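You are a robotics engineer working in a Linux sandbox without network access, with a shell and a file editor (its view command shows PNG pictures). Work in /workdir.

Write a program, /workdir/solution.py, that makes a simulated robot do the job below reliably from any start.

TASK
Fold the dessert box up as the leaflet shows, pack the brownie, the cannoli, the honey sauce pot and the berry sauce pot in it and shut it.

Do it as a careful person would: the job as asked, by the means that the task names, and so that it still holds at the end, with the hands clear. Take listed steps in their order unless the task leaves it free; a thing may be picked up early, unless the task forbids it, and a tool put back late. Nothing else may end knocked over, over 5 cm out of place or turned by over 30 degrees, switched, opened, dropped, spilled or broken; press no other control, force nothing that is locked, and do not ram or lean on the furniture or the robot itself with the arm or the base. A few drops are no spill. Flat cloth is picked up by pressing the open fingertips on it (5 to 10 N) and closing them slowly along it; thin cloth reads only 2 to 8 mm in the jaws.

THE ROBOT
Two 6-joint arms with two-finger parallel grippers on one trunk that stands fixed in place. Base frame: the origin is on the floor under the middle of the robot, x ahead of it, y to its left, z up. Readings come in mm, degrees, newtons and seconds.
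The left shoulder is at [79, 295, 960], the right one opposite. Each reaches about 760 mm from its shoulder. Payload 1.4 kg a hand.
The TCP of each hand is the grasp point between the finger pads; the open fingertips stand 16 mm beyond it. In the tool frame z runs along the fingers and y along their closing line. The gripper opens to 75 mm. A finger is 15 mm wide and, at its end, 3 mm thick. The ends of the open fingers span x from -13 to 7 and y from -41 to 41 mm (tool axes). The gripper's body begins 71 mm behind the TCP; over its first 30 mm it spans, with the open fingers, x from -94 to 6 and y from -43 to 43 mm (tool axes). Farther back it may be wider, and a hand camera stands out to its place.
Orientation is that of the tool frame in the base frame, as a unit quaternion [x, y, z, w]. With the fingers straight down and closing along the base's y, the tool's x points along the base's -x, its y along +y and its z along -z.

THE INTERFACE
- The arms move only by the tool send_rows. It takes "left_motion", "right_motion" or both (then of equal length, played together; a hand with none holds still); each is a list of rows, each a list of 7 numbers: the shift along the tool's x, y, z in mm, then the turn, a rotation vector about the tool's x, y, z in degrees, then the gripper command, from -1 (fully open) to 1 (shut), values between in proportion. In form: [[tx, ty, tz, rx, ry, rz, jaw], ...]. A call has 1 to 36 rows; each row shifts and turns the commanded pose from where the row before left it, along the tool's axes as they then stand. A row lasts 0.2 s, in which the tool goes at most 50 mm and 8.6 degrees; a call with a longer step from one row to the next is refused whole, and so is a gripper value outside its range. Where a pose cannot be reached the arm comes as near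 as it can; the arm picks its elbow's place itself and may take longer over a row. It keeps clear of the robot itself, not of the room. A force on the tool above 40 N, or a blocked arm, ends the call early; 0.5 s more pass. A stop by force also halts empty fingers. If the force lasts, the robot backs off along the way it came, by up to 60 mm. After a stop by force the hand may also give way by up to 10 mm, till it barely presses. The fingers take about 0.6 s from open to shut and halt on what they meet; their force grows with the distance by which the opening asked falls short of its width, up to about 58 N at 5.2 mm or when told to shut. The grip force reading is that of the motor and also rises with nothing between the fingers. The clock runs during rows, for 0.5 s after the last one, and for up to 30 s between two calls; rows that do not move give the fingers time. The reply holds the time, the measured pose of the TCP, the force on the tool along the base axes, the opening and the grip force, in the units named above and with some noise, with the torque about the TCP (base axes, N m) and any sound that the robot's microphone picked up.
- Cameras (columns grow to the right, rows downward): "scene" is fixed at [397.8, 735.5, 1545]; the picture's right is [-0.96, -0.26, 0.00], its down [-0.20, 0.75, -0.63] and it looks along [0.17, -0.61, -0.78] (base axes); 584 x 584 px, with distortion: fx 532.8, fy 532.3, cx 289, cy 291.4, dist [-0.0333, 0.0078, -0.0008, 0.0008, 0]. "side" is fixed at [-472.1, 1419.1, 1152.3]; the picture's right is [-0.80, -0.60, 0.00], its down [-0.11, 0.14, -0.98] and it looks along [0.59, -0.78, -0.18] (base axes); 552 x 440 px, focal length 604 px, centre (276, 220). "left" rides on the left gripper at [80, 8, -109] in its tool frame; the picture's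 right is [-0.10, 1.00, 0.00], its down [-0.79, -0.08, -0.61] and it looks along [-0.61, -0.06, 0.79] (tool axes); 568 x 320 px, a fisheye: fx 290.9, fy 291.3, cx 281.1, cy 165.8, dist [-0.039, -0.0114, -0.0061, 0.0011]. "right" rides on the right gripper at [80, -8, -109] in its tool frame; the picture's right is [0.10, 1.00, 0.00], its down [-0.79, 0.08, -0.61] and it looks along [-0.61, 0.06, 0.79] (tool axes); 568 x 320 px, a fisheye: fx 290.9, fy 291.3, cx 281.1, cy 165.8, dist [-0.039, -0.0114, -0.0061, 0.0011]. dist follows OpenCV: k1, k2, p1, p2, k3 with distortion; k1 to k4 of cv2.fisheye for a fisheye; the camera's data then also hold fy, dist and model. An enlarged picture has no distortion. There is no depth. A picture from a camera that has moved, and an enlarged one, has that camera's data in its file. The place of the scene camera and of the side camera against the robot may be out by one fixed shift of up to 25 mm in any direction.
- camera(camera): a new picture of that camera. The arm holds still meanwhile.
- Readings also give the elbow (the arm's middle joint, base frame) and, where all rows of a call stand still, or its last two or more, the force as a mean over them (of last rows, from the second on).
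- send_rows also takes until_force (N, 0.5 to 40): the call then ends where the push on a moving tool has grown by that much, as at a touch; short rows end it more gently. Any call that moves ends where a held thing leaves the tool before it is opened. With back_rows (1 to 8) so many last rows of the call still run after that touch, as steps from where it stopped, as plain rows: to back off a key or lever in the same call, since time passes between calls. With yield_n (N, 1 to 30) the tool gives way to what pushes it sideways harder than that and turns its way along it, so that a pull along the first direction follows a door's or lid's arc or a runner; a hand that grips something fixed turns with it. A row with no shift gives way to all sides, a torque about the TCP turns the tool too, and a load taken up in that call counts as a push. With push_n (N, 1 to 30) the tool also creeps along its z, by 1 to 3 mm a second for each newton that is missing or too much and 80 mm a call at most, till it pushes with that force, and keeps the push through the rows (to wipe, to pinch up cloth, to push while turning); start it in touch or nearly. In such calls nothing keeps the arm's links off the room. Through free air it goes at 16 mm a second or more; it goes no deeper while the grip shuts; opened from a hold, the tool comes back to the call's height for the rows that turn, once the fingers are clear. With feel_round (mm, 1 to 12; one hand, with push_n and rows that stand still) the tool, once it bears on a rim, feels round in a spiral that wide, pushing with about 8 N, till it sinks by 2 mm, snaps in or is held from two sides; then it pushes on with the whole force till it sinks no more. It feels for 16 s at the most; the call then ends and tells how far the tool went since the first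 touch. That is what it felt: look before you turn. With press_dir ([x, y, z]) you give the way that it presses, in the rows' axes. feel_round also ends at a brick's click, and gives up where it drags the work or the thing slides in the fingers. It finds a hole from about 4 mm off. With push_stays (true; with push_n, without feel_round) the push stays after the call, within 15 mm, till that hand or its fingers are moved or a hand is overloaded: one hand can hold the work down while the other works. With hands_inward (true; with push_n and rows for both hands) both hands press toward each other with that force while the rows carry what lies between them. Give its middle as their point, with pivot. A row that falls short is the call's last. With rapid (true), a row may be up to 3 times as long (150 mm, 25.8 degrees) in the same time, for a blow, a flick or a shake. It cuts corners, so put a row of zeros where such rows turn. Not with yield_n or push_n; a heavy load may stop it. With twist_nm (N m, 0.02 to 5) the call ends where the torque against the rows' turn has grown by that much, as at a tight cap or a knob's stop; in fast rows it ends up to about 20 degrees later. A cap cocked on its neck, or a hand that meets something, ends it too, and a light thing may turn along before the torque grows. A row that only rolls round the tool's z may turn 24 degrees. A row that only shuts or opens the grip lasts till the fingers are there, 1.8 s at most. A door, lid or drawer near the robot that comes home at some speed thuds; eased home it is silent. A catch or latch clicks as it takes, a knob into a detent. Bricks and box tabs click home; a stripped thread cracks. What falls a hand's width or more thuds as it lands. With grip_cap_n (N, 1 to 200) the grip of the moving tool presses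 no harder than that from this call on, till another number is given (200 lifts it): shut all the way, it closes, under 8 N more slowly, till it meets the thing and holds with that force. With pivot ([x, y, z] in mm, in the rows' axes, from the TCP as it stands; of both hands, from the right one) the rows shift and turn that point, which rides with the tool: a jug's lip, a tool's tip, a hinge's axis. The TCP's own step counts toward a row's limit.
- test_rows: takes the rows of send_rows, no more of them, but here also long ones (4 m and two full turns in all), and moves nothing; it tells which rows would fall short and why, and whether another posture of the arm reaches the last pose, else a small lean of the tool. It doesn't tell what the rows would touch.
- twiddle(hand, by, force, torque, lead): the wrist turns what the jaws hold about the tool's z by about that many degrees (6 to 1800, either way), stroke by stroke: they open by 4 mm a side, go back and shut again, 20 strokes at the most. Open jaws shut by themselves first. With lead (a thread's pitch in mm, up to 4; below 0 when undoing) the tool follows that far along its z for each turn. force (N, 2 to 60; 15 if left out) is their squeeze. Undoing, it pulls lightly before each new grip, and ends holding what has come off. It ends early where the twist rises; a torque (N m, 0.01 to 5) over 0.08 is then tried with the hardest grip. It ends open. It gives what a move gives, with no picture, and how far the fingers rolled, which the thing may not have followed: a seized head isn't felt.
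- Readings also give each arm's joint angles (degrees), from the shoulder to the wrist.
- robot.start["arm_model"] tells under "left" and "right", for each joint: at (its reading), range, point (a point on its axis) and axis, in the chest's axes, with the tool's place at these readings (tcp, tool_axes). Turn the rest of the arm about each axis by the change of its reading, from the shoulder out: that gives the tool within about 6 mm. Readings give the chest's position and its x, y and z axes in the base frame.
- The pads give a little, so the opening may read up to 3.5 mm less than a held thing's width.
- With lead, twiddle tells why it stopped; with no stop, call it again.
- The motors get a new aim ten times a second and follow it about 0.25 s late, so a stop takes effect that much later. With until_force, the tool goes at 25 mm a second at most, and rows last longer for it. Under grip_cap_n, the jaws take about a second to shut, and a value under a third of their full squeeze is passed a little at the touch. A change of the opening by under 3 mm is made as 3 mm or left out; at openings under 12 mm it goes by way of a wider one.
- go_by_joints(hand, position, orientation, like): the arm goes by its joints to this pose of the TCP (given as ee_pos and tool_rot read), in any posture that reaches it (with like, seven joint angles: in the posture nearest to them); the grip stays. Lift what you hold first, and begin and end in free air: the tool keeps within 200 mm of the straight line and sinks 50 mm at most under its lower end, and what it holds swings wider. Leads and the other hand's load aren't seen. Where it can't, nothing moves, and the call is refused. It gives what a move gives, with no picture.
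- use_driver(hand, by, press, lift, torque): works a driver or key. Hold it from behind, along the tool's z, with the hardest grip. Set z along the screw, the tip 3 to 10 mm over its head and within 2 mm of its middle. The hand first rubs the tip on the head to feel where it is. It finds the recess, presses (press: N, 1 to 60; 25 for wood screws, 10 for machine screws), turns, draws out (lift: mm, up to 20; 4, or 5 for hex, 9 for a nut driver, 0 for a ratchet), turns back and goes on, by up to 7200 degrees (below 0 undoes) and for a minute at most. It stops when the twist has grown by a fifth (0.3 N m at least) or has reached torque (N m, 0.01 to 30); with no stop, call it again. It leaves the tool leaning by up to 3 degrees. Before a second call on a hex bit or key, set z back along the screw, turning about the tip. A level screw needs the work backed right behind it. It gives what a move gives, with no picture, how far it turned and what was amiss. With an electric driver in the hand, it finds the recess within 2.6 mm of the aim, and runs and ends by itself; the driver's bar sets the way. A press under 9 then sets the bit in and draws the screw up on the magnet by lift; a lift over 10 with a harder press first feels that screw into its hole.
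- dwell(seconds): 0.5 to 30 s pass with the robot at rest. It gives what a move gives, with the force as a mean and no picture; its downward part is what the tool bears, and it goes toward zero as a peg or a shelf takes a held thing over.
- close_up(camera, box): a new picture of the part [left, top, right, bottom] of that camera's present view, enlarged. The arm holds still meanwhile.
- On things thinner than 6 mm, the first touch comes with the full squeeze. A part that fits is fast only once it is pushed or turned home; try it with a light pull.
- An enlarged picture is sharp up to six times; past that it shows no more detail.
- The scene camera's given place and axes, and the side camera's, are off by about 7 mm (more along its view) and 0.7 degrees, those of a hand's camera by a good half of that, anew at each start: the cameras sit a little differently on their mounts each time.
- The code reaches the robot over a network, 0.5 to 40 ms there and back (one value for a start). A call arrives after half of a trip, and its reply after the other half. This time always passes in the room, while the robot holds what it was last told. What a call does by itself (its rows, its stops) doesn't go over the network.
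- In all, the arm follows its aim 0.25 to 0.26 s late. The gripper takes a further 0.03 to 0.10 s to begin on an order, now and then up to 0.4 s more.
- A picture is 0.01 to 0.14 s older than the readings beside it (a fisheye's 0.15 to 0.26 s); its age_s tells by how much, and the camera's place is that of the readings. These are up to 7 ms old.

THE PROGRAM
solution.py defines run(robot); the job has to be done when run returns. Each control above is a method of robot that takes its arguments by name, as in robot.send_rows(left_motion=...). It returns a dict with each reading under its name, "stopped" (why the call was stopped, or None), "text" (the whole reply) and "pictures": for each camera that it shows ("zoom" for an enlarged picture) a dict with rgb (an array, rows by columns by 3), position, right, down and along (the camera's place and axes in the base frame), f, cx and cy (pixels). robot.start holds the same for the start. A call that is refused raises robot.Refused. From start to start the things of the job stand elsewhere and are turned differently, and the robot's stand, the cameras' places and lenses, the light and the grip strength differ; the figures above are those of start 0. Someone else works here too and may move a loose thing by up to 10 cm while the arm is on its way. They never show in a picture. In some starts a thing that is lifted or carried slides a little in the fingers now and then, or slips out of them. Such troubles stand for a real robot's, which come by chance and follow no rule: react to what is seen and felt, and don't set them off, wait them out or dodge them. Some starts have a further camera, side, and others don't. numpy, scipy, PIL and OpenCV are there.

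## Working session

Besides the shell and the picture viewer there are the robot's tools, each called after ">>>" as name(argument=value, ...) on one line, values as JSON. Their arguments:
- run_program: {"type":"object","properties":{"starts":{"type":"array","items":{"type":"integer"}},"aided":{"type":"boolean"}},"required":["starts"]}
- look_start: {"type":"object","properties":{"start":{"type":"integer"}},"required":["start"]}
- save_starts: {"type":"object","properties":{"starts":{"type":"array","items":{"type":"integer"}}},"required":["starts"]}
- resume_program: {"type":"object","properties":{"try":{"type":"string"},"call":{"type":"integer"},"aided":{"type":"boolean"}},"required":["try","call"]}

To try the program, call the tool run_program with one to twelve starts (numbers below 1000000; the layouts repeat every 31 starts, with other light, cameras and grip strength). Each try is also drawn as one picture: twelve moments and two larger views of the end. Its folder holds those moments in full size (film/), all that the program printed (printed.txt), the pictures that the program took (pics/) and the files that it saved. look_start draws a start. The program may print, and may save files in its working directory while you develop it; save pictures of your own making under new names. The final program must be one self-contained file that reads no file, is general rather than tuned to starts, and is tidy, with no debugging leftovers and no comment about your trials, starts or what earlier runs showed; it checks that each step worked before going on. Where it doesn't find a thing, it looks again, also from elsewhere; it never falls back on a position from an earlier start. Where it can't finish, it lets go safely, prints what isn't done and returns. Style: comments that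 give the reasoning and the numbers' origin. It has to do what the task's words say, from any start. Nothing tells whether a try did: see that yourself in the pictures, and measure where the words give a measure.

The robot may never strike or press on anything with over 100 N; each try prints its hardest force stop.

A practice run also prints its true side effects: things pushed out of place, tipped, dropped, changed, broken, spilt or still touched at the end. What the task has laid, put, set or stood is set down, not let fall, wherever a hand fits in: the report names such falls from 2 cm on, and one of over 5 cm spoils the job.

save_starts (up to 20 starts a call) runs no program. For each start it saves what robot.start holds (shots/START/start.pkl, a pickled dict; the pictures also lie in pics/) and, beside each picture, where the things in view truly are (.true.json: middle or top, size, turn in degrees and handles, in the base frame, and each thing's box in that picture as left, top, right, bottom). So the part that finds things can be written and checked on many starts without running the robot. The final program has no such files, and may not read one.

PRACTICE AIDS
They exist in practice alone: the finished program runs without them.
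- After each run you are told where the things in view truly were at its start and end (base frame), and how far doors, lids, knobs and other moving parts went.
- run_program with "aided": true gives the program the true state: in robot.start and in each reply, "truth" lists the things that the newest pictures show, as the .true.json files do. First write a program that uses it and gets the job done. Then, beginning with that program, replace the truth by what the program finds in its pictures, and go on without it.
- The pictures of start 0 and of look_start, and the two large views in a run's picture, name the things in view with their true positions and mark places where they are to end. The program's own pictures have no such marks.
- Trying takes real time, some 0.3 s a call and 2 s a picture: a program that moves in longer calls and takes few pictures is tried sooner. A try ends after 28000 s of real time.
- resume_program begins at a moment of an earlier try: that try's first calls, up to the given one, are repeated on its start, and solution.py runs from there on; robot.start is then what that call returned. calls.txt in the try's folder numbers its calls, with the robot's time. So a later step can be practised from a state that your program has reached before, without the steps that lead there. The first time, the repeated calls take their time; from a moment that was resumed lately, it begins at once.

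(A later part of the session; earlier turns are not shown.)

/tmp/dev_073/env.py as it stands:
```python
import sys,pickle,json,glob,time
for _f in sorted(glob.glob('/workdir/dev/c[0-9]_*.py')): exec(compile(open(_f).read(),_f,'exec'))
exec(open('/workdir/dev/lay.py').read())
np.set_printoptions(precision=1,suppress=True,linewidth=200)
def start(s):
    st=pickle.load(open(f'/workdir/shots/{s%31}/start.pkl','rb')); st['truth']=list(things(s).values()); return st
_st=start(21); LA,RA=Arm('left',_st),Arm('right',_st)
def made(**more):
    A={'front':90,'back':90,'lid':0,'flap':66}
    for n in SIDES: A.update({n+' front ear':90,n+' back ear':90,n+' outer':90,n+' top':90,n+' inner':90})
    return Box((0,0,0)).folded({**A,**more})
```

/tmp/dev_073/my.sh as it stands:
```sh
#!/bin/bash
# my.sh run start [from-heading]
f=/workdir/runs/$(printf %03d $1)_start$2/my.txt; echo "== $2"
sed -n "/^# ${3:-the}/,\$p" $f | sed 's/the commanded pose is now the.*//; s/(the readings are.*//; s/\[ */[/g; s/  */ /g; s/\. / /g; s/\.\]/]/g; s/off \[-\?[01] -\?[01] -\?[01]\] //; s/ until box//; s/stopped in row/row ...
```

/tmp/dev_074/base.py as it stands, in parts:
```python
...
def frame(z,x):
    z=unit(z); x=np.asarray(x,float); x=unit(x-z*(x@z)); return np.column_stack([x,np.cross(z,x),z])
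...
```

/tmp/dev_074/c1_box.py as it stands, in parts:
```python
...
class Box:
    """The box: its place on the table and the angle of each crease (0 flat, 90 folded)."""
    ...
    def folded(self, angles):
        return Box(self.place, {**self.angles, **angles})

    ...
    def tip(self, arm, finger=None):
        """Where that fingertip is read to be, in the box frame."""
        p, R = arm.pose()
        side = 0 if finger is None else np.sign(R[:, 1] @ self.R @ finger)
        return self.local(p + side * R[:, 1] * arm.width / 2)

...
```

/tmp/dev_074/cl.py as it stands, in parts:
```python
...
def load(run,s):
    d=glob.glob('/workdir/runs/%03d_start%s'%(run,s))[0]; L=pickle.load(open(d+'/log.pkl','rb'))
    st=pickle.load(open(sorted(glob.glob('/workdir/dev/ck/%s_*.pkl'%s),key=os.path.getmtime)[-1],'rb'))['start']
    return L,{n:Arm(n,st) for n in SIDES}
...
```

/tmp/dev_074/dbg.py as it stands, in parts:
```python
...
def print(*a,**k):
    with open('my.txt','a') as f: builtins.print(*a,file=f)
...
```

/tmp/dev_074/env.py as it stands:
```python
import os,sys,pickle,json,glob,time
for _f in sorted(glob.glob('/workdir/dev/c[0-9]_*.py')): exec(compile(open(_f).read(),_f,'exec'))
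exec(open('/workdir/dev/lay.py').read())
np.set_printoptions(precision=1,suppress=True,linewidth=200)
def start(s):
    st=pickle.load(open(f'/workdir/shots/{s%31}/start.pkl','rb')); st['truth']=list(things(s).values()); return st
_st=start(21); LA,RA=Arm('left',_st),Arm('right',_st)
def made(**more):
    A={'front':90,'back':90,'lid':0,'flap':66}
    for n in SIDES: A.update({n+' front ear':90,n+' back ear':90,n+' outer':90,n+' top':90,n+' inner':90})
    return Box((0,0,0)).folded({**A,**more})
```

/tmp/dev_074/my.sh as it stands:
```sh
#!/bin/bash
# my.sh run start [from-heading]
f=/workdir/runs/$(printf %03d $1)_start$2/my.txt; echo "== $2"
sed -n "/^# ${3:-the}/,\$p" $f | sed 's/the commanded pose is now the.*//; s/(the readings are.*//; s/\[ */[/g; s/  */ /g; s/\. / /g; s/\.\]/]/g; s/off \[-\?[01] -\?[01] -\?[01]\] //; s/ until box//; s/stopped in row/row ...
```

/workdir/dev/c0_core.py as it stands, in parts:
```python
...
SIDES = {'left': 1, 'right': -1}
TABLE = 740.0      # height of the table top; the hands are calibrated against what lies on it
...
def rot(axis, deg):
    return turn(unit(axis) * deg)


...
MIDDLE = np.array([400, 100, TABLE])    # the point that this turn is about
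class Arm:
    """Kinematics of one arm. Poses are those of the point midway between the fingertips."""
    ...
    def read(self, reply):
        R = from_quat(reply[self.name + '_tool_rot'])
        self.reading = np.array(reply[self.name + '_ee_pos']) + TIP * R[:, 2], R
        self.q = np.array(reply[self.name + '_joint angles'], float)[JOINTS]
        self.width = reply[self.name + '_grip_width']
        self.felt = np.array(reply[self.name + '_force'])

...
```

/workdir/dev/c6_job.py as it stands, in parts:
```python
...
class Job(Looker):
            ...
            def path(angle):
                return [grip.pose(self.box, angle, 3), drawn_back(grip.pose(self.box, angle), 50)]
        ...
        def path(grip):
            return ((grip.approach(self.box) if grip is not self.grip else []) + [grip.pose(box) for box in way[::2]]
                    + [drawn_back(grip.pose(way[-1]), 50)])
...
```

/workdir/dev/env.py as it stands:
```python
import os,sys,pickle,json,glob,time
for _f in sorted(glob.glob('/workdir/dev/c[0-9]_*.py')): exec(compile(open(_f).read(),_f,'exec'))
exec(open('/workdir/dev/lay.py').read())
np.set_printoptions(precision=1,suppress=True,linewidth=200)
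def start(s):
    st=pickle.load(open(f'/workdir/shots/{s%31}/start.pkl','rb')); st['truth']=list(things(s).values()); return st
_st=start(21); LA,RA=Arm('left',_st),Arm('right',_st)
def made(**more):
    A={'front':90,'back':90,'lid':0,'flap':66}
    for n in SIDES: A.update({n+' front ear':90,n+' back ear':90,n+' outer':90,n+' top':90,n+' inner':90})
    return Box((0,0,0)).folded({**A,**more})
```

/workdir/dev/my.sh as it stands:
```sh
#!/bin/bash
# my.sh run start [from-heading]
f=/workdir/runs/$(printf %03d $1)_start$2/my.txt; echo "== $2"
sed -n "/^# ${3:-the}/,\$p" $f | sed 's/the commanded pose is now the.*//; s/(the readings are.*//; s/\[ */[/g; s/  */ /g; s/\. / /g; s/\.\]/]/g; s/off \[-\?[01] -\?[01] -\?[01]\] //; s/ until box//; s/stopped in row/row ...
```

```bash
cd /workdir; export OMP_NUM_THREADS=1 OPENBLAS_NUM_THREADS=1; python3 dev/lg.py 75 98 490 540 l | cut -c1-140; python3 dev/lg.py 75 120 459 487 l | cut -c1-140 | tail -14; cat dev/wings2.py
```

```text
490 822 mark:2518 L(-26,175,244) e(0,3,0)/0 f(0,0,0) F(1,1,-3) w75 box(413,67,19)
491 823 release:1849 L(-26,175,244) e(0,3,0)/0 f(0,0,0) F(2,1,-3) w75 box(415,68,20)
492 826 let_go:393 L(-26,173,245) e(0,2,1)/0 f(0,0,0) F(1,1,-3) w75 box(415,69,20) rT=90
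495 830 travel:1152 L(-26,173,246) e(0,2,2)/0 f(0,0,0) F(1,1,-3) w75 
496 832 travel:1152 L(-67,64,90) e(-2,2,-3)/1 f(0,0,0) F(1,1,3) w38 
499 834 take:1831 L(-65,37,32) e(0,3,-3)/0 f(0,0,0) F(-2,4,2) w38 
500 835 take:1832 L(-65,35,34) e(-1,1,-1)/0 f(0,0,0) F(1,1,-3) w38 
501 837 take:1835 L(-65,35,35) e(0,-1,1)/0 f(0,0,0) F(0,1,-1) w2 box(416,69,21)
502 838 take:1839 L(-65,34,36) e(0,-2,2)/0 f(0,0,-4) F(0,1,0) w2 
503 840 carry:1859 L(-65,35,33) e(-3,-2,-1)/0 f(0,0,-1) F(-5,0,4) w2 box(419,110,-10)
504 841 release:1849 L(-66,35,33) e(-3,-2,-1)/0 f(0,0,0) F(-6,-1,2) w2 
505 844 let_go:393 L(-64,66,96) e(-3,-1,-2)/0 f(0,0,0) F(-1,-2,-3) w38 
508 848 travel:1152 L(-67,102,78) e(-5,0,-5)/1 f(0,0,0) F(0,1,3) w38 
511 850 take:1831 L(-65,103,67) e(38,-6,34)/9 f(0,0,0) F(-7,-2,11) w38 box(491,82,-14)
512 851 take:1832 L(-67,103,65) e(40,-5,32)/9 f(0,0,0) F(-4,-1,16) w38 box(493,81,-15)
513 852 take:1832 L(-68,103,64) e(39,-5,31)/9 f(0,0,0) F(-3,-2,17) w38 
514 853 take:1832 L(-68,103,65) e(39,-5,32)/9 f(0,0,0) F(-2,-3,16) w38 
515 855 let_go:393 L(-168,111,79) e(-15,6,-8)/2 f(0,0,0) F(5,2,-2) w58 box(494,80,-15)
518 859 mark:2518 L(-169,111,78) e(-16,6,-9)/2 f(0,0,0) F(5,1,-3) w58 
519 861 travel:1152 L(-57,100,75) e(-3,-1,-4)/0 f(0,0,0) F(-6,-2,2) w38 
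522 863 take:1831 L(-12,100,29) e(-4,-1,-4)/0 f(0,0,0) F(-5,-1,3) w38 
523 864 take:1832 L(-8,102,32) e(0,0,-1)/0 f(0,0,0) F(-1,0,-3) w38 
524 865 take:1835 L(-9,101,32) e(0,0,-1)/0 f(0,0,0) F(0,0,1) w9 box(495,80,-15)
525 866 take:1839 L(-8,101,34) e(1,1,1)/0 f(0,0,-4) F(0,-1,0) w9 
526 868 arrange:1924 L(0,99,43) e(10,-1,10)/2 f(0,0,-19) F(0,0,-1) w9 box(494,81,-16)
527 870 arrange:1924 L(0,99,43) e(10,-1,10)/2 f(0,0,-19) F(-1,1,0) w9 
528 872 arrange:1924 L(0,99,42) e(9,-1,9)/2 f(0,0,-19) F(0,1,0) w9 
529 874 arrange:1924 L(0,98,42) e(9,-2,9)/2 f(0,0,-19) F(-1,1,0) w9 
530 876 arrange:1924 L(2,99,43) e(10,-1,10)/2 f(0,0,-19) F(-1,1,1) w9 box(494,81,-15)
533 878 mark:2518 L(-9,101,32) e(0,0,0)/0 f(0,0,0) F(-1,0,0) w9 
534 878 regain:316 L(-9,101,32) e(0,0,0)/0 f(0,0,0) F(0,-1,1) w9 
535 881 carry:1859 L(-8,100,32) e(-1,3,-1)/0 f(0,0,-1) F(6,0,0) w9 box(420,113,-4)
536 883 arrange:1924 L(-6,98,36) e(1,0,3)/1 f(0,0,-19) F(6,-2,8) w9 
539 884 regain:316 L(-6,98,36) e(1,0,3)/1 f(0,0,-19) F(5,-1,8) w9 
540 888 travel:1152 L(-6,98,36) e(1,0,3)/1 f(0,0,-19) F(5,-2,8) w9 
468 767 take:1831 L(-65,39,34) e(0,3,-1)/0 f(0,0,0) F(1,1,3) w38 
469 769 take:1835 L(-65,38,33) e(1,3,-1)/0 f(0,0,0) F(2,2,6) w2 box(427,78,6)
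470 770 take:1839 L(-65,37,34) e(1,2,-1)/0 f(0,0,-4) F(1,2,10) w2 
471 772 carry:1859 L(-65,37,34) e(3,2,-1)/1 f(0,0,-1) F(4,1,8) w2 
472 773 release:1849 L(-65,38,33) e(3,3,-1)/1 f(0,0,0) F(0,1,8) w2 
473 775 let_go:393 L(-67,64,97) e(1,0,0)/0 f(0,0,0) F(-1,0,-4) w38  tk=69
476 780 travel:1152 L(-67,103,78) e(-3,4,-4)/1 f(0,0,0) F(0,0,3) w38 
479 782 take:1831 L(-64,105,63) e(33,-17,30)/8 f(0,0,0) F(-7,1,12) w38 box(494,55,1)
480 783 take:1832 L(-70,105,57) e(33,-17,24)/8 f(0,0,0) F(-4,0,16) w38 box(498,53,0)
481 784 take:1832 L(-126,133,8) e(-23,11,-25)/5 f(0,0,0) F(0,-1,2) w38 
482 785 take:1832 L(-100,120,36) e(3,-2,3)/0 f(0,0,0) F(1,1,-2) w38 
483 787 take:1835 L(-97,120,37) e(6,-2,4)/0 f(0,0,0) F(0,1,-3) w0 
484 789 let_go:393 L(-145,117,89) e(3,0,3)/0 f(0,0,0) F(6,-2,-1) w0 
487 793 mark:2518 L(-146,117,89) e(2,0,3)/0 f(0,0,0) F(5,-2,-2) w0 
"""wings2.py run...: per step of each wing try: wing angle, lid, tip radius / offset from the wing, force normal / along"""
exec(open('/workdir/dev/env.py').read())
for run in sys.argv[1:]:
  for d in sorted(glob.glob('/workdir/runs/%03d_start*'%int(run))):
    s=int(d.split('start')[1])
    if not os.path.exists(d+'/log.pkl'): continue
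    L=pickle.load(open(d+'/log.pkl','rb')); sp=glob.glob('/workdir/dev/ck/%s_*.pkl'%s); st=pickle.load(open(sp[0],'rb'))['start'] if sp else start(s)
    A={n:Arm(n,st) for n in SIDES}; groups=[]
    for e in L:
        if e['where'][0][0]=='fold_wing':
            if not groups or e['n']-groups[-1][-1]['n']>2: groups.append([])
            groups[-1].append(e)
    count={}
    for g in groups:
        if len(g)<7: continue
        n=max(SIDES,key=lambda n:g[0]['arms'][n][2]); arm=A[n]; count[n]=count.get(n,0)+1
        if count[n]>2: continue
        lines=[e['where'][0][1] for e in g]; pl=max(set(lines),key=lambda v:(lines.count(v),v)); o=''
        for e in [e for e in g if e['where'][0][1]==pl][:5]:
            t=e['box']; T=e['T']; box=Box((*(rot(Z,T[2])@(np.array([*t[:2],TABLE])-MIDDLE)+MIDDLE)[:2]+T[:2],t[3]+T[2])).folded(e['angles'])
            arm.goal,arm.force,arm.gap,arm.errors=e['arms'][n]; arm.read(e['r']); R,tt=box.frame(n+' wing'); p=(box(box.tip(arm,-X))-tt)@R
            o+='|%3.0f L%2.0f d%2.0f h%2.0f o%3.0f'%(e['angles'][n+' wing'],e['angles']['lid'],arm.side*p[1]-92,p[0]-128,-p[2])
        print('%3d'%s,n[0],count[n],o,'=> %.0f'%g[-1]['angles'][n+' wing'])
```

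```bash
cd /workdir; export OMP_NUM_THREADS=1 OPENBLAS_NUM_THREADS=1; cat > dev/wings3.py <<'E'
exec(open('/workdir/dev/env.py').read())
for run in sys.argv[1:]:
  for d in sorted(glob.glob('/workdir/runs/%03d_start*'%int(run))):
    s=int(d.split('start')[1])
    if not os.path.exists(d+'/log.pkl'): continue
    L=pickle.load(open(d+'/log.pkl','rb')); sp=glob.glob('/workdir/dev/ck/%s_*.pkl'%s); st=pickle.load(open(sp[0],'rb'))['start'] if sp else start(s)
    A={n:Arm(n,st) for n in SIDES}; groups=[]
    for e in L:
        if e['where'][0][0]=='urge':
            if not groups or e['n']-groups[-1][-1]['n']>1: groups.append([])
            groups[-1].append(e)
    count={}
    for g in groups:
        n=max(SIDES,key=lambda n:g[0]['arms'][n][2]); arm=A[n]; count[n]=count.get(n,0)+1; o=''
        if count[n]>2 and s!=100: continue
        for e in g[:7]:
            t=e['box']; T=e['T']; box=Box((*(rot(Z,T[2])@(np.array([*t[:2],TABLE])-MIDDLE)+MIDDLE)[:2]+T[:2],t[3]+T[2])).folded(e['angles'])
            arm.goal,arm.force,arm.gap,arm.errors=e['arms'][n]; arm.read(e['r']); R,tt=box.frame(n+' wing'); p=(box(box.tip(arm,-X))-tt)@R
            o+='|%3.0f L%3.0f d%2.0f h%2.0f o%2.0f f%.0f'%(e['angles'][n+' wing'],e['angles']['lid'],arm.side*p[1]-92,p[0]-128,-p[2],np.linalg.norm(arm.force[:3]))
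        print('%3d'%s,n[0],count[n],o)
E
python3 dev/wings3.py 75; grep -h "trying again" runs/075_start*/my.txt | sort | uniq -c; for s in 93 98 99 120 100 115; do W=100 dev/my.sh 75 $s finding | sed '/^# packing the brownie/,$d' | grep -v " arrange \| site \| release " | cut -c1-90; done
```

```text
100 l 1 | 12 L -7 d31 h52 o-3 f2| 41 L -7 d33 h51 o-1 f2| 56 L -7 d35 h49 o-4 f3| 72 L -7 d38 h50 o-2 f5| 96 L -7 d44 h54 o 2 f5|110 L -4 d47 h58 o 2 f5|119 L -7 d46 h60 o-0 f4
100 r 1 | 29 L -4 d32 h49 o 5 f2| 53 L -4 d38 h47 o 2 f3| 66 L -4 d40 h48 o 2 f3| 92 L -4 d51 h53 o 3 f5| 46 L -4 d35 h57 o-49 f5| 46 L -4 d26 h66 o-51 f5| 46 L -4 d16 h66 o-45 f4
100 r 2 | 39 L -2 d40 h49 o 1 f2| 57 L -2 d45 h48 o 2 f2| 73 L -2 d48 h50 o 2 f3| 66 L -2 d54 h55 o-22 f5| 39 L -2 d33 h57 o-53 f5| 39 L -4 d26 h65 o-57 f5| 39 L -4 d17 h64 o-50 f5
100 r 3 | 40 L -2 d37 h49 o 1 f2| 62 L -2 d43 h49 o 2 f2| 73 L -2 d47 h50 o 2 f3| 39 L -2 d37 h56 o-48 f5| 38 L -2 d32 h61 o-56 f5| 38 L -4 d22 h63 o-58 f5| 38 L -4 d15 h63 o-51 f4
100 r 4 | 36 L -3 d37 h50 o 2 f2| 54 L -3 d40 h50 o 1 f2| 71 L -3 d44 h51 o 2 f3| 91 L -3 d53 h59 o 3 f5|100 L -3 d55 h59 o 3 f5|103 L -3 d49 h62 o 2 f5|111 L -7 d48 h62 o 1 f4
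120 l 1 | 13 L-12 d31 h52 o-4 f2| 41 L-12 d36 h50 o-5 f2| 57 L-12 d40 h49 o-8 f3| 60 L-12 d42 h50 o-9 f5| 86 L-12 d45 h49 o 1 f5|118 L -3 d48 h64 o 5 f5|125 L -5 d44 h66 o 2 f4
120 r 1 | 29 L -0 d37 h45 o 4 f2| 49 L -0 d40 h45 o 3 f2| 67 L -0 d42 h46 o 3 f3| 94 L -0 d54 h47 o 4 f5| 45 L -0 d35 h52 o-53 f5| 45 L -2 d27 h64 o-53 f5| 45 L -2 d16 h64 o-47 f5
120 r 2 | 45 L  1 d38 h49 o 4 f2| 58 L  1 d42 h48 o 4 f1| 77 L  1 d47 h49 o 4 f3| 46 L  1 d42 h58 o-43 f5| 46 L  1 d35 h66 o-53 f5| 46 L -1 d30 h67 o-50 f5| 46 L -1 d20 h67 o-45 f4
 93 l 1 | 12 L-13 d36 h52 o-6 f2| 46 L-13 d39 h51 o-1 f2| 60 L-13 d42 h54 o-4 f3| 68 L-13 d45 h53 o-2 f5| 95 L-13 d48 h51 o 7 f5|112 L -7 d48 h67 o 7 f5|117 L-10 d44 h65 o 5 f4
 93 r 1 | 16 L -6 d34 h48 o-3 f2| 50 L -6 d38 h46 o-1 f2| 61 L -6 d40 h46 o-2 f3| 91 L -6 d49 h51 o 4 f5|104 L -6 d57 h52 o 6 f5| 51 L -7 d32 h64 o-50 f5| 51 L -7 d21 h64 o-45 f5
 93 r 2 | 39 L -4 d36 h51 o-1 f2| 57 L -4 d40 h51 o 1 f2| 76 L -4 d45 h52 o 3 f3| 42 L -4 d41 h55 o-48 f5| 40 L -4 d32 h59 o-59 f5| 40 L -6 d25 h68 o-59 f5| 40 L -6 d15 h66 o-52 f4
 98 l 1 | 12 L-12 d33 h53 o-5 f2| 46 L-12 d35 h51 o-1 f2| 60 L-12 d39 h50 o-4 f3| 68 L-12 d42 h49 o-3 f5| 96 L-12 d45 h52 o 6 f5|114 L -6 d47 h62 o 5 f5|122 L -9 d43 h61 o 4 f4
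 98 r 1 | 25 L -5 d35 h48 o 2 f2| 54 L -5 d40 h46 o 1 f3| 62 L -5 d42 h45 o 1 f3| 89 L -5 d48 h51 o 4 f5|100 L -5 d54 h51 o 5 f5| 50 L -6 d30 h67 o-49 f5| 50 L -6 d20 h66 o-43 f4
 98 r 2 | 40 L -3 d35 h50 o 3 f2| 60 L -3 d40 h48 o 4 f2| 76 L -3 d44 h49 o 4 f3| 95 L -3 d54 h54 o 5 f5| 42 L -3 d33 h58 o-52 f5| 42 L -5 d25 h65 o-55 f5| 42 L -5 d15 h66 o-48 f4
 99 l 1 | 12 L-10 d32 h57 o 0 f2| 40 L-10 d34 h55 o-2 f2| 56 L-10 d37 h57 o-7 f3| 59 L-10 d40 h57 o-8 f5| 80 L-10 d41 h56 o-1 f5|112 L -2 d42 h62 o 3 f5|119 L -4 d37 h63 o 2 f4
 99 r 1 | 26 L -0 d33 h48 o 3 f2| 51 L -0 d35 h47 o 3 f3| 64 L -0 d36 h48 o 4 f3| 98 L -0 d48 h56 o 5 f5| 49 L -0 d31 h64 o-46 f5| 49 L -1 d26 h67 o-48 f5| 49 L -1 d16 h65 o-44 f4
 99 r 2 | 38 L -0 d32 h49 o 4 f2| 59 L -0 d36 h48 o 4 f2| 75 L -0 d41 h48 o 4 f3| 97 L -0 d51 h54 o 5 f5| 46 L -0 d32 h60 o-50 f5| 46 L -1 d25 h62 o-53 f5| 46 L -1 d16 h63 o-47 f4
      6 trying again: not in sight: cannoli
      3 trying again: out of reach
      1 trying again: stopped in row 2 (right hand): the force on the tool passed its limit at 40 N (the readings are from after the stop); the commanded pose is now the measured one
      1 trying again: stopped in row 4 (left hand): the force on the tool passed its limit at 40 N (the readings are from after the stop); the commanded pose is now the measured one
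      1 trying again: stopped in row 5 (left hand): the arm was blocked; the commanded pose is now the measured one
      1 trying again: stopped in row 5 (right hand): the arm was blocked (hand on something outside); the commanded pose is now the measured one
      1 trying again: stopped in row 6 (left hand): the arm was blocked (hand on something outside); the commanded pose is now the measured one
      5 trying again: the finger has slipped off the edge of the card
      3 trying again: the hand has caught on the box
      1 trying again: the pinch on the left wall is 0 mm wide
== 93
# finding the blank
found [485.1 247.9 8.5] T [0.8 -5.4 -0.5] edge 340.0 ['scene', 'side'] cpu 4
 3 attempt (484,248,8) off(0,1,0) call 36 t65
# the front wall
 5 drag (469,247,8) off(15,-1,0) F=0 
 [raise_front -8]
 7 attempt (492,253,8) off(5,-1,0) F=90 call 75 t138
# the tuck flap
 [raise_flap -8]
 !! 99 curl row 5 (left hand): the arm was blocked (hand on something outside); 
 !! 100 curl row 6 (left hand): the arm was blocked (hand on something outside); 
 !! 101 curl row 6 (left hand): the arm was blocked (hand on something outside); 
 !! 102 curl row 6 (left hand): the arm was blocked (hand on something outside); 
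 !! 103 curl row 6 (left hand): the arm was blocked (hand on something outside); 
 12 attempt (433,163,51) off(-2,-2,1) tuck=-0 call 107 t200
trying again: the finger has slipped off the edge of the card
 14 attempt (436,168,50) off(3,5,0) tuck=4 call 120 t225
 18 attempt (433,107,61) off(2,0,0) tuck=71 call 151 t311
# the back wall
 [raise_back -6]
 20 raise_back (435,106,63) off(3,-1,2) B=43 tuck=66 
 21 attempt (431,98,64) off(-4,-8,2) B=97 lbe=-42 rbe=-44 call 180 t370
# the right wall
 26 attempt (417,241,-12) off(0,1,0) rbe=94 h1 call 219 t448
 27 attempt (419,242,-12) off(2,1,1) rfe=91 h2 call 239 t478
 28 attempt (422,246,-11) off(2,6,1) rO=51 rI=55 call 254 t507
 !! 264 roll_side row 14 (right hand): the held thing left the tool; 
 !! 283 bear heard: click, click
 30 attempt (422,135,0) off(6,3,0) rO=90 rI=180 rw=21[-1] call 288 t575
# the left wall
 32 approach (422,132,0) off(0,-1,0) rw=22[-1] 
 34 attempt (422,136,0) off(-1,0,1) lbe=99 rw=1 h1 call 321 t625
 35 attempt (421,136,0) off(-1,0,0) lfe=79 h1 call 339 t653
 36 attempt (426,135,2) off(1,-2,0) lfe=70 lO=50 lI=52 call 354 t678
 !! 359 roll_side row 14 (left hand): the held thing left the tool; 
 !! 362 press_side heard: click, click
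 37 attempt (433,128,-2) off(7,-7,-4) lO=90 lI=180 call 367 t700
# leaning the lid back
 38 attempt (432,129,-1) off(-1,0,0) lid=-14 call 378 t719
== 98
# finding the blank
found [410.6 158.7 0.4] T [2.9 -8.2 -0.6] edge 240.0 ['scene', 'side'] cpu 4
 3 attempt (410,159,0) off(0,0,0) call 36 t65
# the front wall
 5 attempt (434,153,0) off(11,-4,1) F=90 call 66 t130
# the tuck flap
 10 attempt (389,139,51) off(0,-7,1) tuck=67 call 110 t215
# the back wall
 12 raise_back (387,133,54) off(-2,-6,3) B=42 tuck=66 
 13 attempt (385,129,55) off(-2,-5,2) B=99 lbe=-43 rbe=-35[-42] h1 call 142 t274
# the right wall
 18 attempt (421,214,-2) off(0,0,0) rbe=91 h1 call 181 t352
 19 attempt (423,215,-1) off(2,1,1) rfe=84 h1 call 198 t380
 20 attempt (425,217,0) off(-1,0,0) rO=47 rI=61 call 213 t409
 !! 218 roll_side row 17 (right hand): the held thing left the tool; 
 !! 223 bear heard: click, click
 21 attempt (432,221,1) off(7,4,1) rO=90 rI=180 call 228 t434
# the left wall
 25 attempt (438,223,1) off(2,-3,-1) lbe=91 h1 call 261 t486
 26 attempt (438,223,1) off(0,0,0) lfe=81 h1 call 278 t512
 27 attempt (442,225,2) off(1,-1,0) lO=52 lI=53 h1 call 297 t542
 !! 302 roll_side row 17 (left hand): the held thing left the tool; 
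 !! 308 press_side heard: click, click
 28 attempt (446,220,0) off(3,-5,-2) lO=90 lI=180 call 313 t571
# leaning the lid back
 29 attempt (445,218,0) off(0,-2,0) lid=-14 call 324 t590
== 99
# finding the blank
found [373.1 282.5 -20.9] T [-9.8 -6.8 -0.9] edge 232.0 ['scene', 'side'] cpu 4
 3 attempt (373,282,-20) off(1,0,0) call 36 t62
# the front wall
 5 attempt (368,286,-21) off(-1,-1,0) F=90 call 54 t95
# the tuck flap
 10 attempt (343,213,42) off(-40,20,-6) tuck=42 call 101 t188
 14 attempt (355,194,49) off(-6,-2,-1) tuck=67 call 127 t231
# the back wall
 16 raise_back (349,192,51) off(-6,-2,2) B=41 tuck=65 
 17 attempt (347,189,51) off(-3,-2,1) B=98 lbe=-41 rbe=-53 call 155 t286
# the right wall
 !! 163 carry the right forearm leant on something, up to 21 N
 22 attempt (377,297,2) off(1,-1,0) rbe=93 h1 call 196 t373
 23 attempt (377,298,2) off(0,1,0) rfe=85 h1 call 213 t401
 24 attempt (374,299,1) off(-2,-1,-1) rO=51 rI=62 call 228 t431
 !! 256 bear heard: click, click
 26 attempt (419,137,5) off(9,4,0) rO=90 rI=180 call 261 t499
# the left wall
 30 attempt (418,140,7) off(0,0,1) lbe=95 h1 call 292 t547
 31 attempt (417,140,7) off(-1,0,0) lfe=79[86?] h1 call 309 t574
 32 attempt (424,142,8) off(2,-1,0) lO=52 lI=43[57] call 324 t599
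 !! 329 roll_side row 15 (left hand): the held thing left the tool; 
 !! 332 press_side heard: click, click
 33 attempt (435,132,3) off(11,-11,-4) tuck=69 lO=90 lI=180 call 337 t621
# leaning the lid back
 34 attempt (434,133,3) off(-1,1,0) lid=-12 call 348 t639
== 120
# finding the blank
found [412.1 176.3 22.1] T [-7.8 -4.7 0.1] edge 232.0 ['scene', 'side'] cpu 4
 3 attempt (411,177,22) off(0,1,0) call 36 t62
# the front wall
trying again: the finger has slipped off the edge of the card
 5 attempt (411,177,22) off(0,0,1) F=4 call 48 t81
 !! 62 curl row 4 (left hand): the force on the tool passed its limit at 40 N 
 7 attempt (404,173,23) off(-8,-3,0) F=30 call 66 t111
 9 attempt (380,176,24) off(-5,3,0) F=90 call 82 t136
# the tuck flap
 12 attempt (373,117,48) off(-12,4,-2) tuck=66 call 112 t200
# the back wall
 14 raise_back (370,115,50) off(-3,-2,2) B=43 tuck=65 
 15 attempt (366,112,51) off(-4,-3,1) B=97 lbe=-41 rbe=-42 h1 call 144 t256
# the right wall
 20 attempt (428,216,-3) off(0,0,0) rbe=86 h1 call 185 t332
 21 attempt (428,216,-3) off(0,0,0) rfe=85 h1 call 201 t359
 22 attempt (427,219,-2) off(-1,0,0) rfe=79[90] rO=53 rI=41[49] call 216 t389
 !! 221 roll_side row 16 (right hand): the held thing left the tool; 
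 !! 225 bear heard: click, click
 23 attempt (434,226,-1) off(7,7,1) rO=90 rI=180 call 230 t414
# the left wall
 27 attempt (407,91,6) off(-1,-2,1) lbe=97 call 259 t462
 28 attempt (412,79,4) off(5,-12,-2) lfe=99 h1 call 276 t492
 29 attempt (415,79,6) off(0,-1,0) lO=50 lI=50 call 291 t517
 !! 298 press_side heard: click, click
 30 attempt (422,73,4) off(7,-5,-2) lO=90 lI=180 h1 call 307 t542
# leaning the lid back
 31 attempt (422,73,3) off(1,0,0) lid=-15 call 317 t560
== 100
# finding the blank
found [420.2 242 -9.9] T [2.8 7.7 1.1] edge 284.0 ['scene', 'side'] cpu 4
 3 attempt (420,242,-9) off(0,1,0) call 36 t65
# the front wall
trying again: the finger has slipped off the edge of the card
 5 attempt (417,243,-9) off(-3,0,0) F=0 call 48 t85
trying again: the finger has slipped off the edge of the card
 7 attempt (413,243,-9) off(-4,0,0) F=0 call 60 t103
 9 drag (402,243,-8) off(6,0,0) F=1 
 11 attempt (399,245,-8) off(2,3,0) F=90 call 92 t158
# the tuck flap
 !! 116 curl row 5 (left hand): the arm was blocked (hand on something outside); 
 !! 117 curl row 6 (left hand): the arm was blocked (hand on something outside); 
 !! 119 curl row 1 (left hand): the arm was blocked (hand on something outside); 
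trying again: the finger has slipped off the edge of the card
 16 attempt (398,144,49) off(-15,-12,0) tuck=0 call 125 t210
 18 attempt (397,147,48) off(-1,4,-1) tuck=75 call 150 t264
# the back wall
 20 raise_back (392,146,50) off(-4,-1,1) B=43 tuck=65 
 21 attempt (390,145,51) off(-3,-2,1) B=98 lbe=-42 rbe=-48[-42] h1 call 183 t323
# the right wall
 26 attempt (422,209,-5) off(0,0,0) rbe=91 h1 call 222 t399
 27 attempt (423,210,-5) off(1,0,0) rfe=83 h2 lead5 call 243 t431
 28 attempt (420,214,-5) off(-1,2,0) rO=47 rI=48 h1 call 262 t465
 [roll_side -2]
 !! 267 roll_side row 16 (right hand): the held thing left the tool; 
 !! 273 bear heard: click, click
 29 attempt (426,218,-3) off(6,4,1) rO=90 rI=180 call 278 t494
# the left wall
 33 attempt (407,89,5) off(-2,-1,1) lbe=97 h1 call 311 t549
 34 attempt (405,88,6) off(-2,-2,0) lfe=100 h1 call 328 t577
 35 attempt (411,86,6) off(1,-2,0) lO=50 lI=53 call 343 t603
 !! 348 roll_side row 15 (left hand): the held thing left the tool; 
 !! 351 press_side heard: click, click
 36 attempt (419,78,2) off(8,-9,-3) lO=90 lI=180 call 356 t626
# leaning the lid back
 37 attempt (418,77,3) off(-1,-1,0) lid=-11 call 367 t644
== 115
# finding the blank
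found [446.1 336.3 6.2] T [-9.1 2.1 0.2] edge 328.0 ['scene', 'side'] cpu 4
 3 attempt (445,335,6) off(0,0,0) call 36 t63
# the front wall
 5 attempt (471,341,6) off(3,-3,0) F=90 call 63 t118
# the tuck flap
 10 attempt (414,185,68) off(-3,-3,0) tuck=69 h1 call 108 t214
# the back wall
 [raise_back -9]
 !! 113 raise_back row 6 (right hand): the arm was blocked (hand on something outside); 
 !! 114 raise_back row 5 (right hand): the arm was blocked (hand on something outside); 
 !! 115 raise_back row 5 (right hand): the arm was blocked (hand on something outside); 
 !! 116 raise_back row 6 (right hand): the arm was blocked (hand on something outside); 
 !! 117 raise_back row 5 (right hand): the arm was blocked (hand on something outside); 
 12 attempt (395,171,71) off(-19,-14,4) F=43 B=0 lbe=0 rbe=-0 h2 WIDE call 131 t260
 [raise_back -10]
 !! 152 raise_back row 6 (right hand): the arm was blocked (hand on something outside); 
 !! 153 raise_back row 5 (right hand): the arm was blocked (hand on something outside); 
 16 raise_back (412,180,70) off(-3,-5,2) F=45 B=41 tuck=65 rw=17[0] 
 17 attempt (397,165,73) off(-15,-15,4) B=92 lbe=-30 rbe=-28 rw=-12 h2 WIDE call 187 t383
# the right wall
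 [fold_ear -3]
 22 attempt (434,271,-22) off(1,-1,0) rbe=87 h1 call 225 t464
 23 attempt (435,269,-22) off(0,-1,0) rfe=91 h2 call 245 t495
 24 attempt (434,274,-23) off(-2,4,-1) rO=22 rI=2 call 260 t526
 25 fold_side (434,272,-22) off(1,-2,0) rfe=89 rbe=86 h2 
 26 attempt (427,271,-24) off(-3,0,-1) rO=47 rI=46 call 285 t568
 [roll_side -6]
 !! 307 bear heard: click, click
 28 attempt (410,193,15) off(4,5,-1) rO=90 rI=180 call 312 t627
# the left wall
 32 attempt (410,150,3) off(0,-4,0) lbe=86 call 342 t675
 33 attempt (410,147,3) off(-1,-3,0) lfe=84 h2 lead4 call 362 t708
 34 attempt (420,144,3) off(3,-3,0) lO=46 lI=56 call 377 t733
 !! 382 roll_side row 14 (left hand): the held thing left the tool; 
 !! 385 press_side heard: click, click
 35 attempt (425,135,1) off(5,-9,-2) lO=90 lI=180 call 390 t756
# leaning the lid back
 37 attempt (411,152,10) off(0,-2,0) lid=-12 call 407 t784
```

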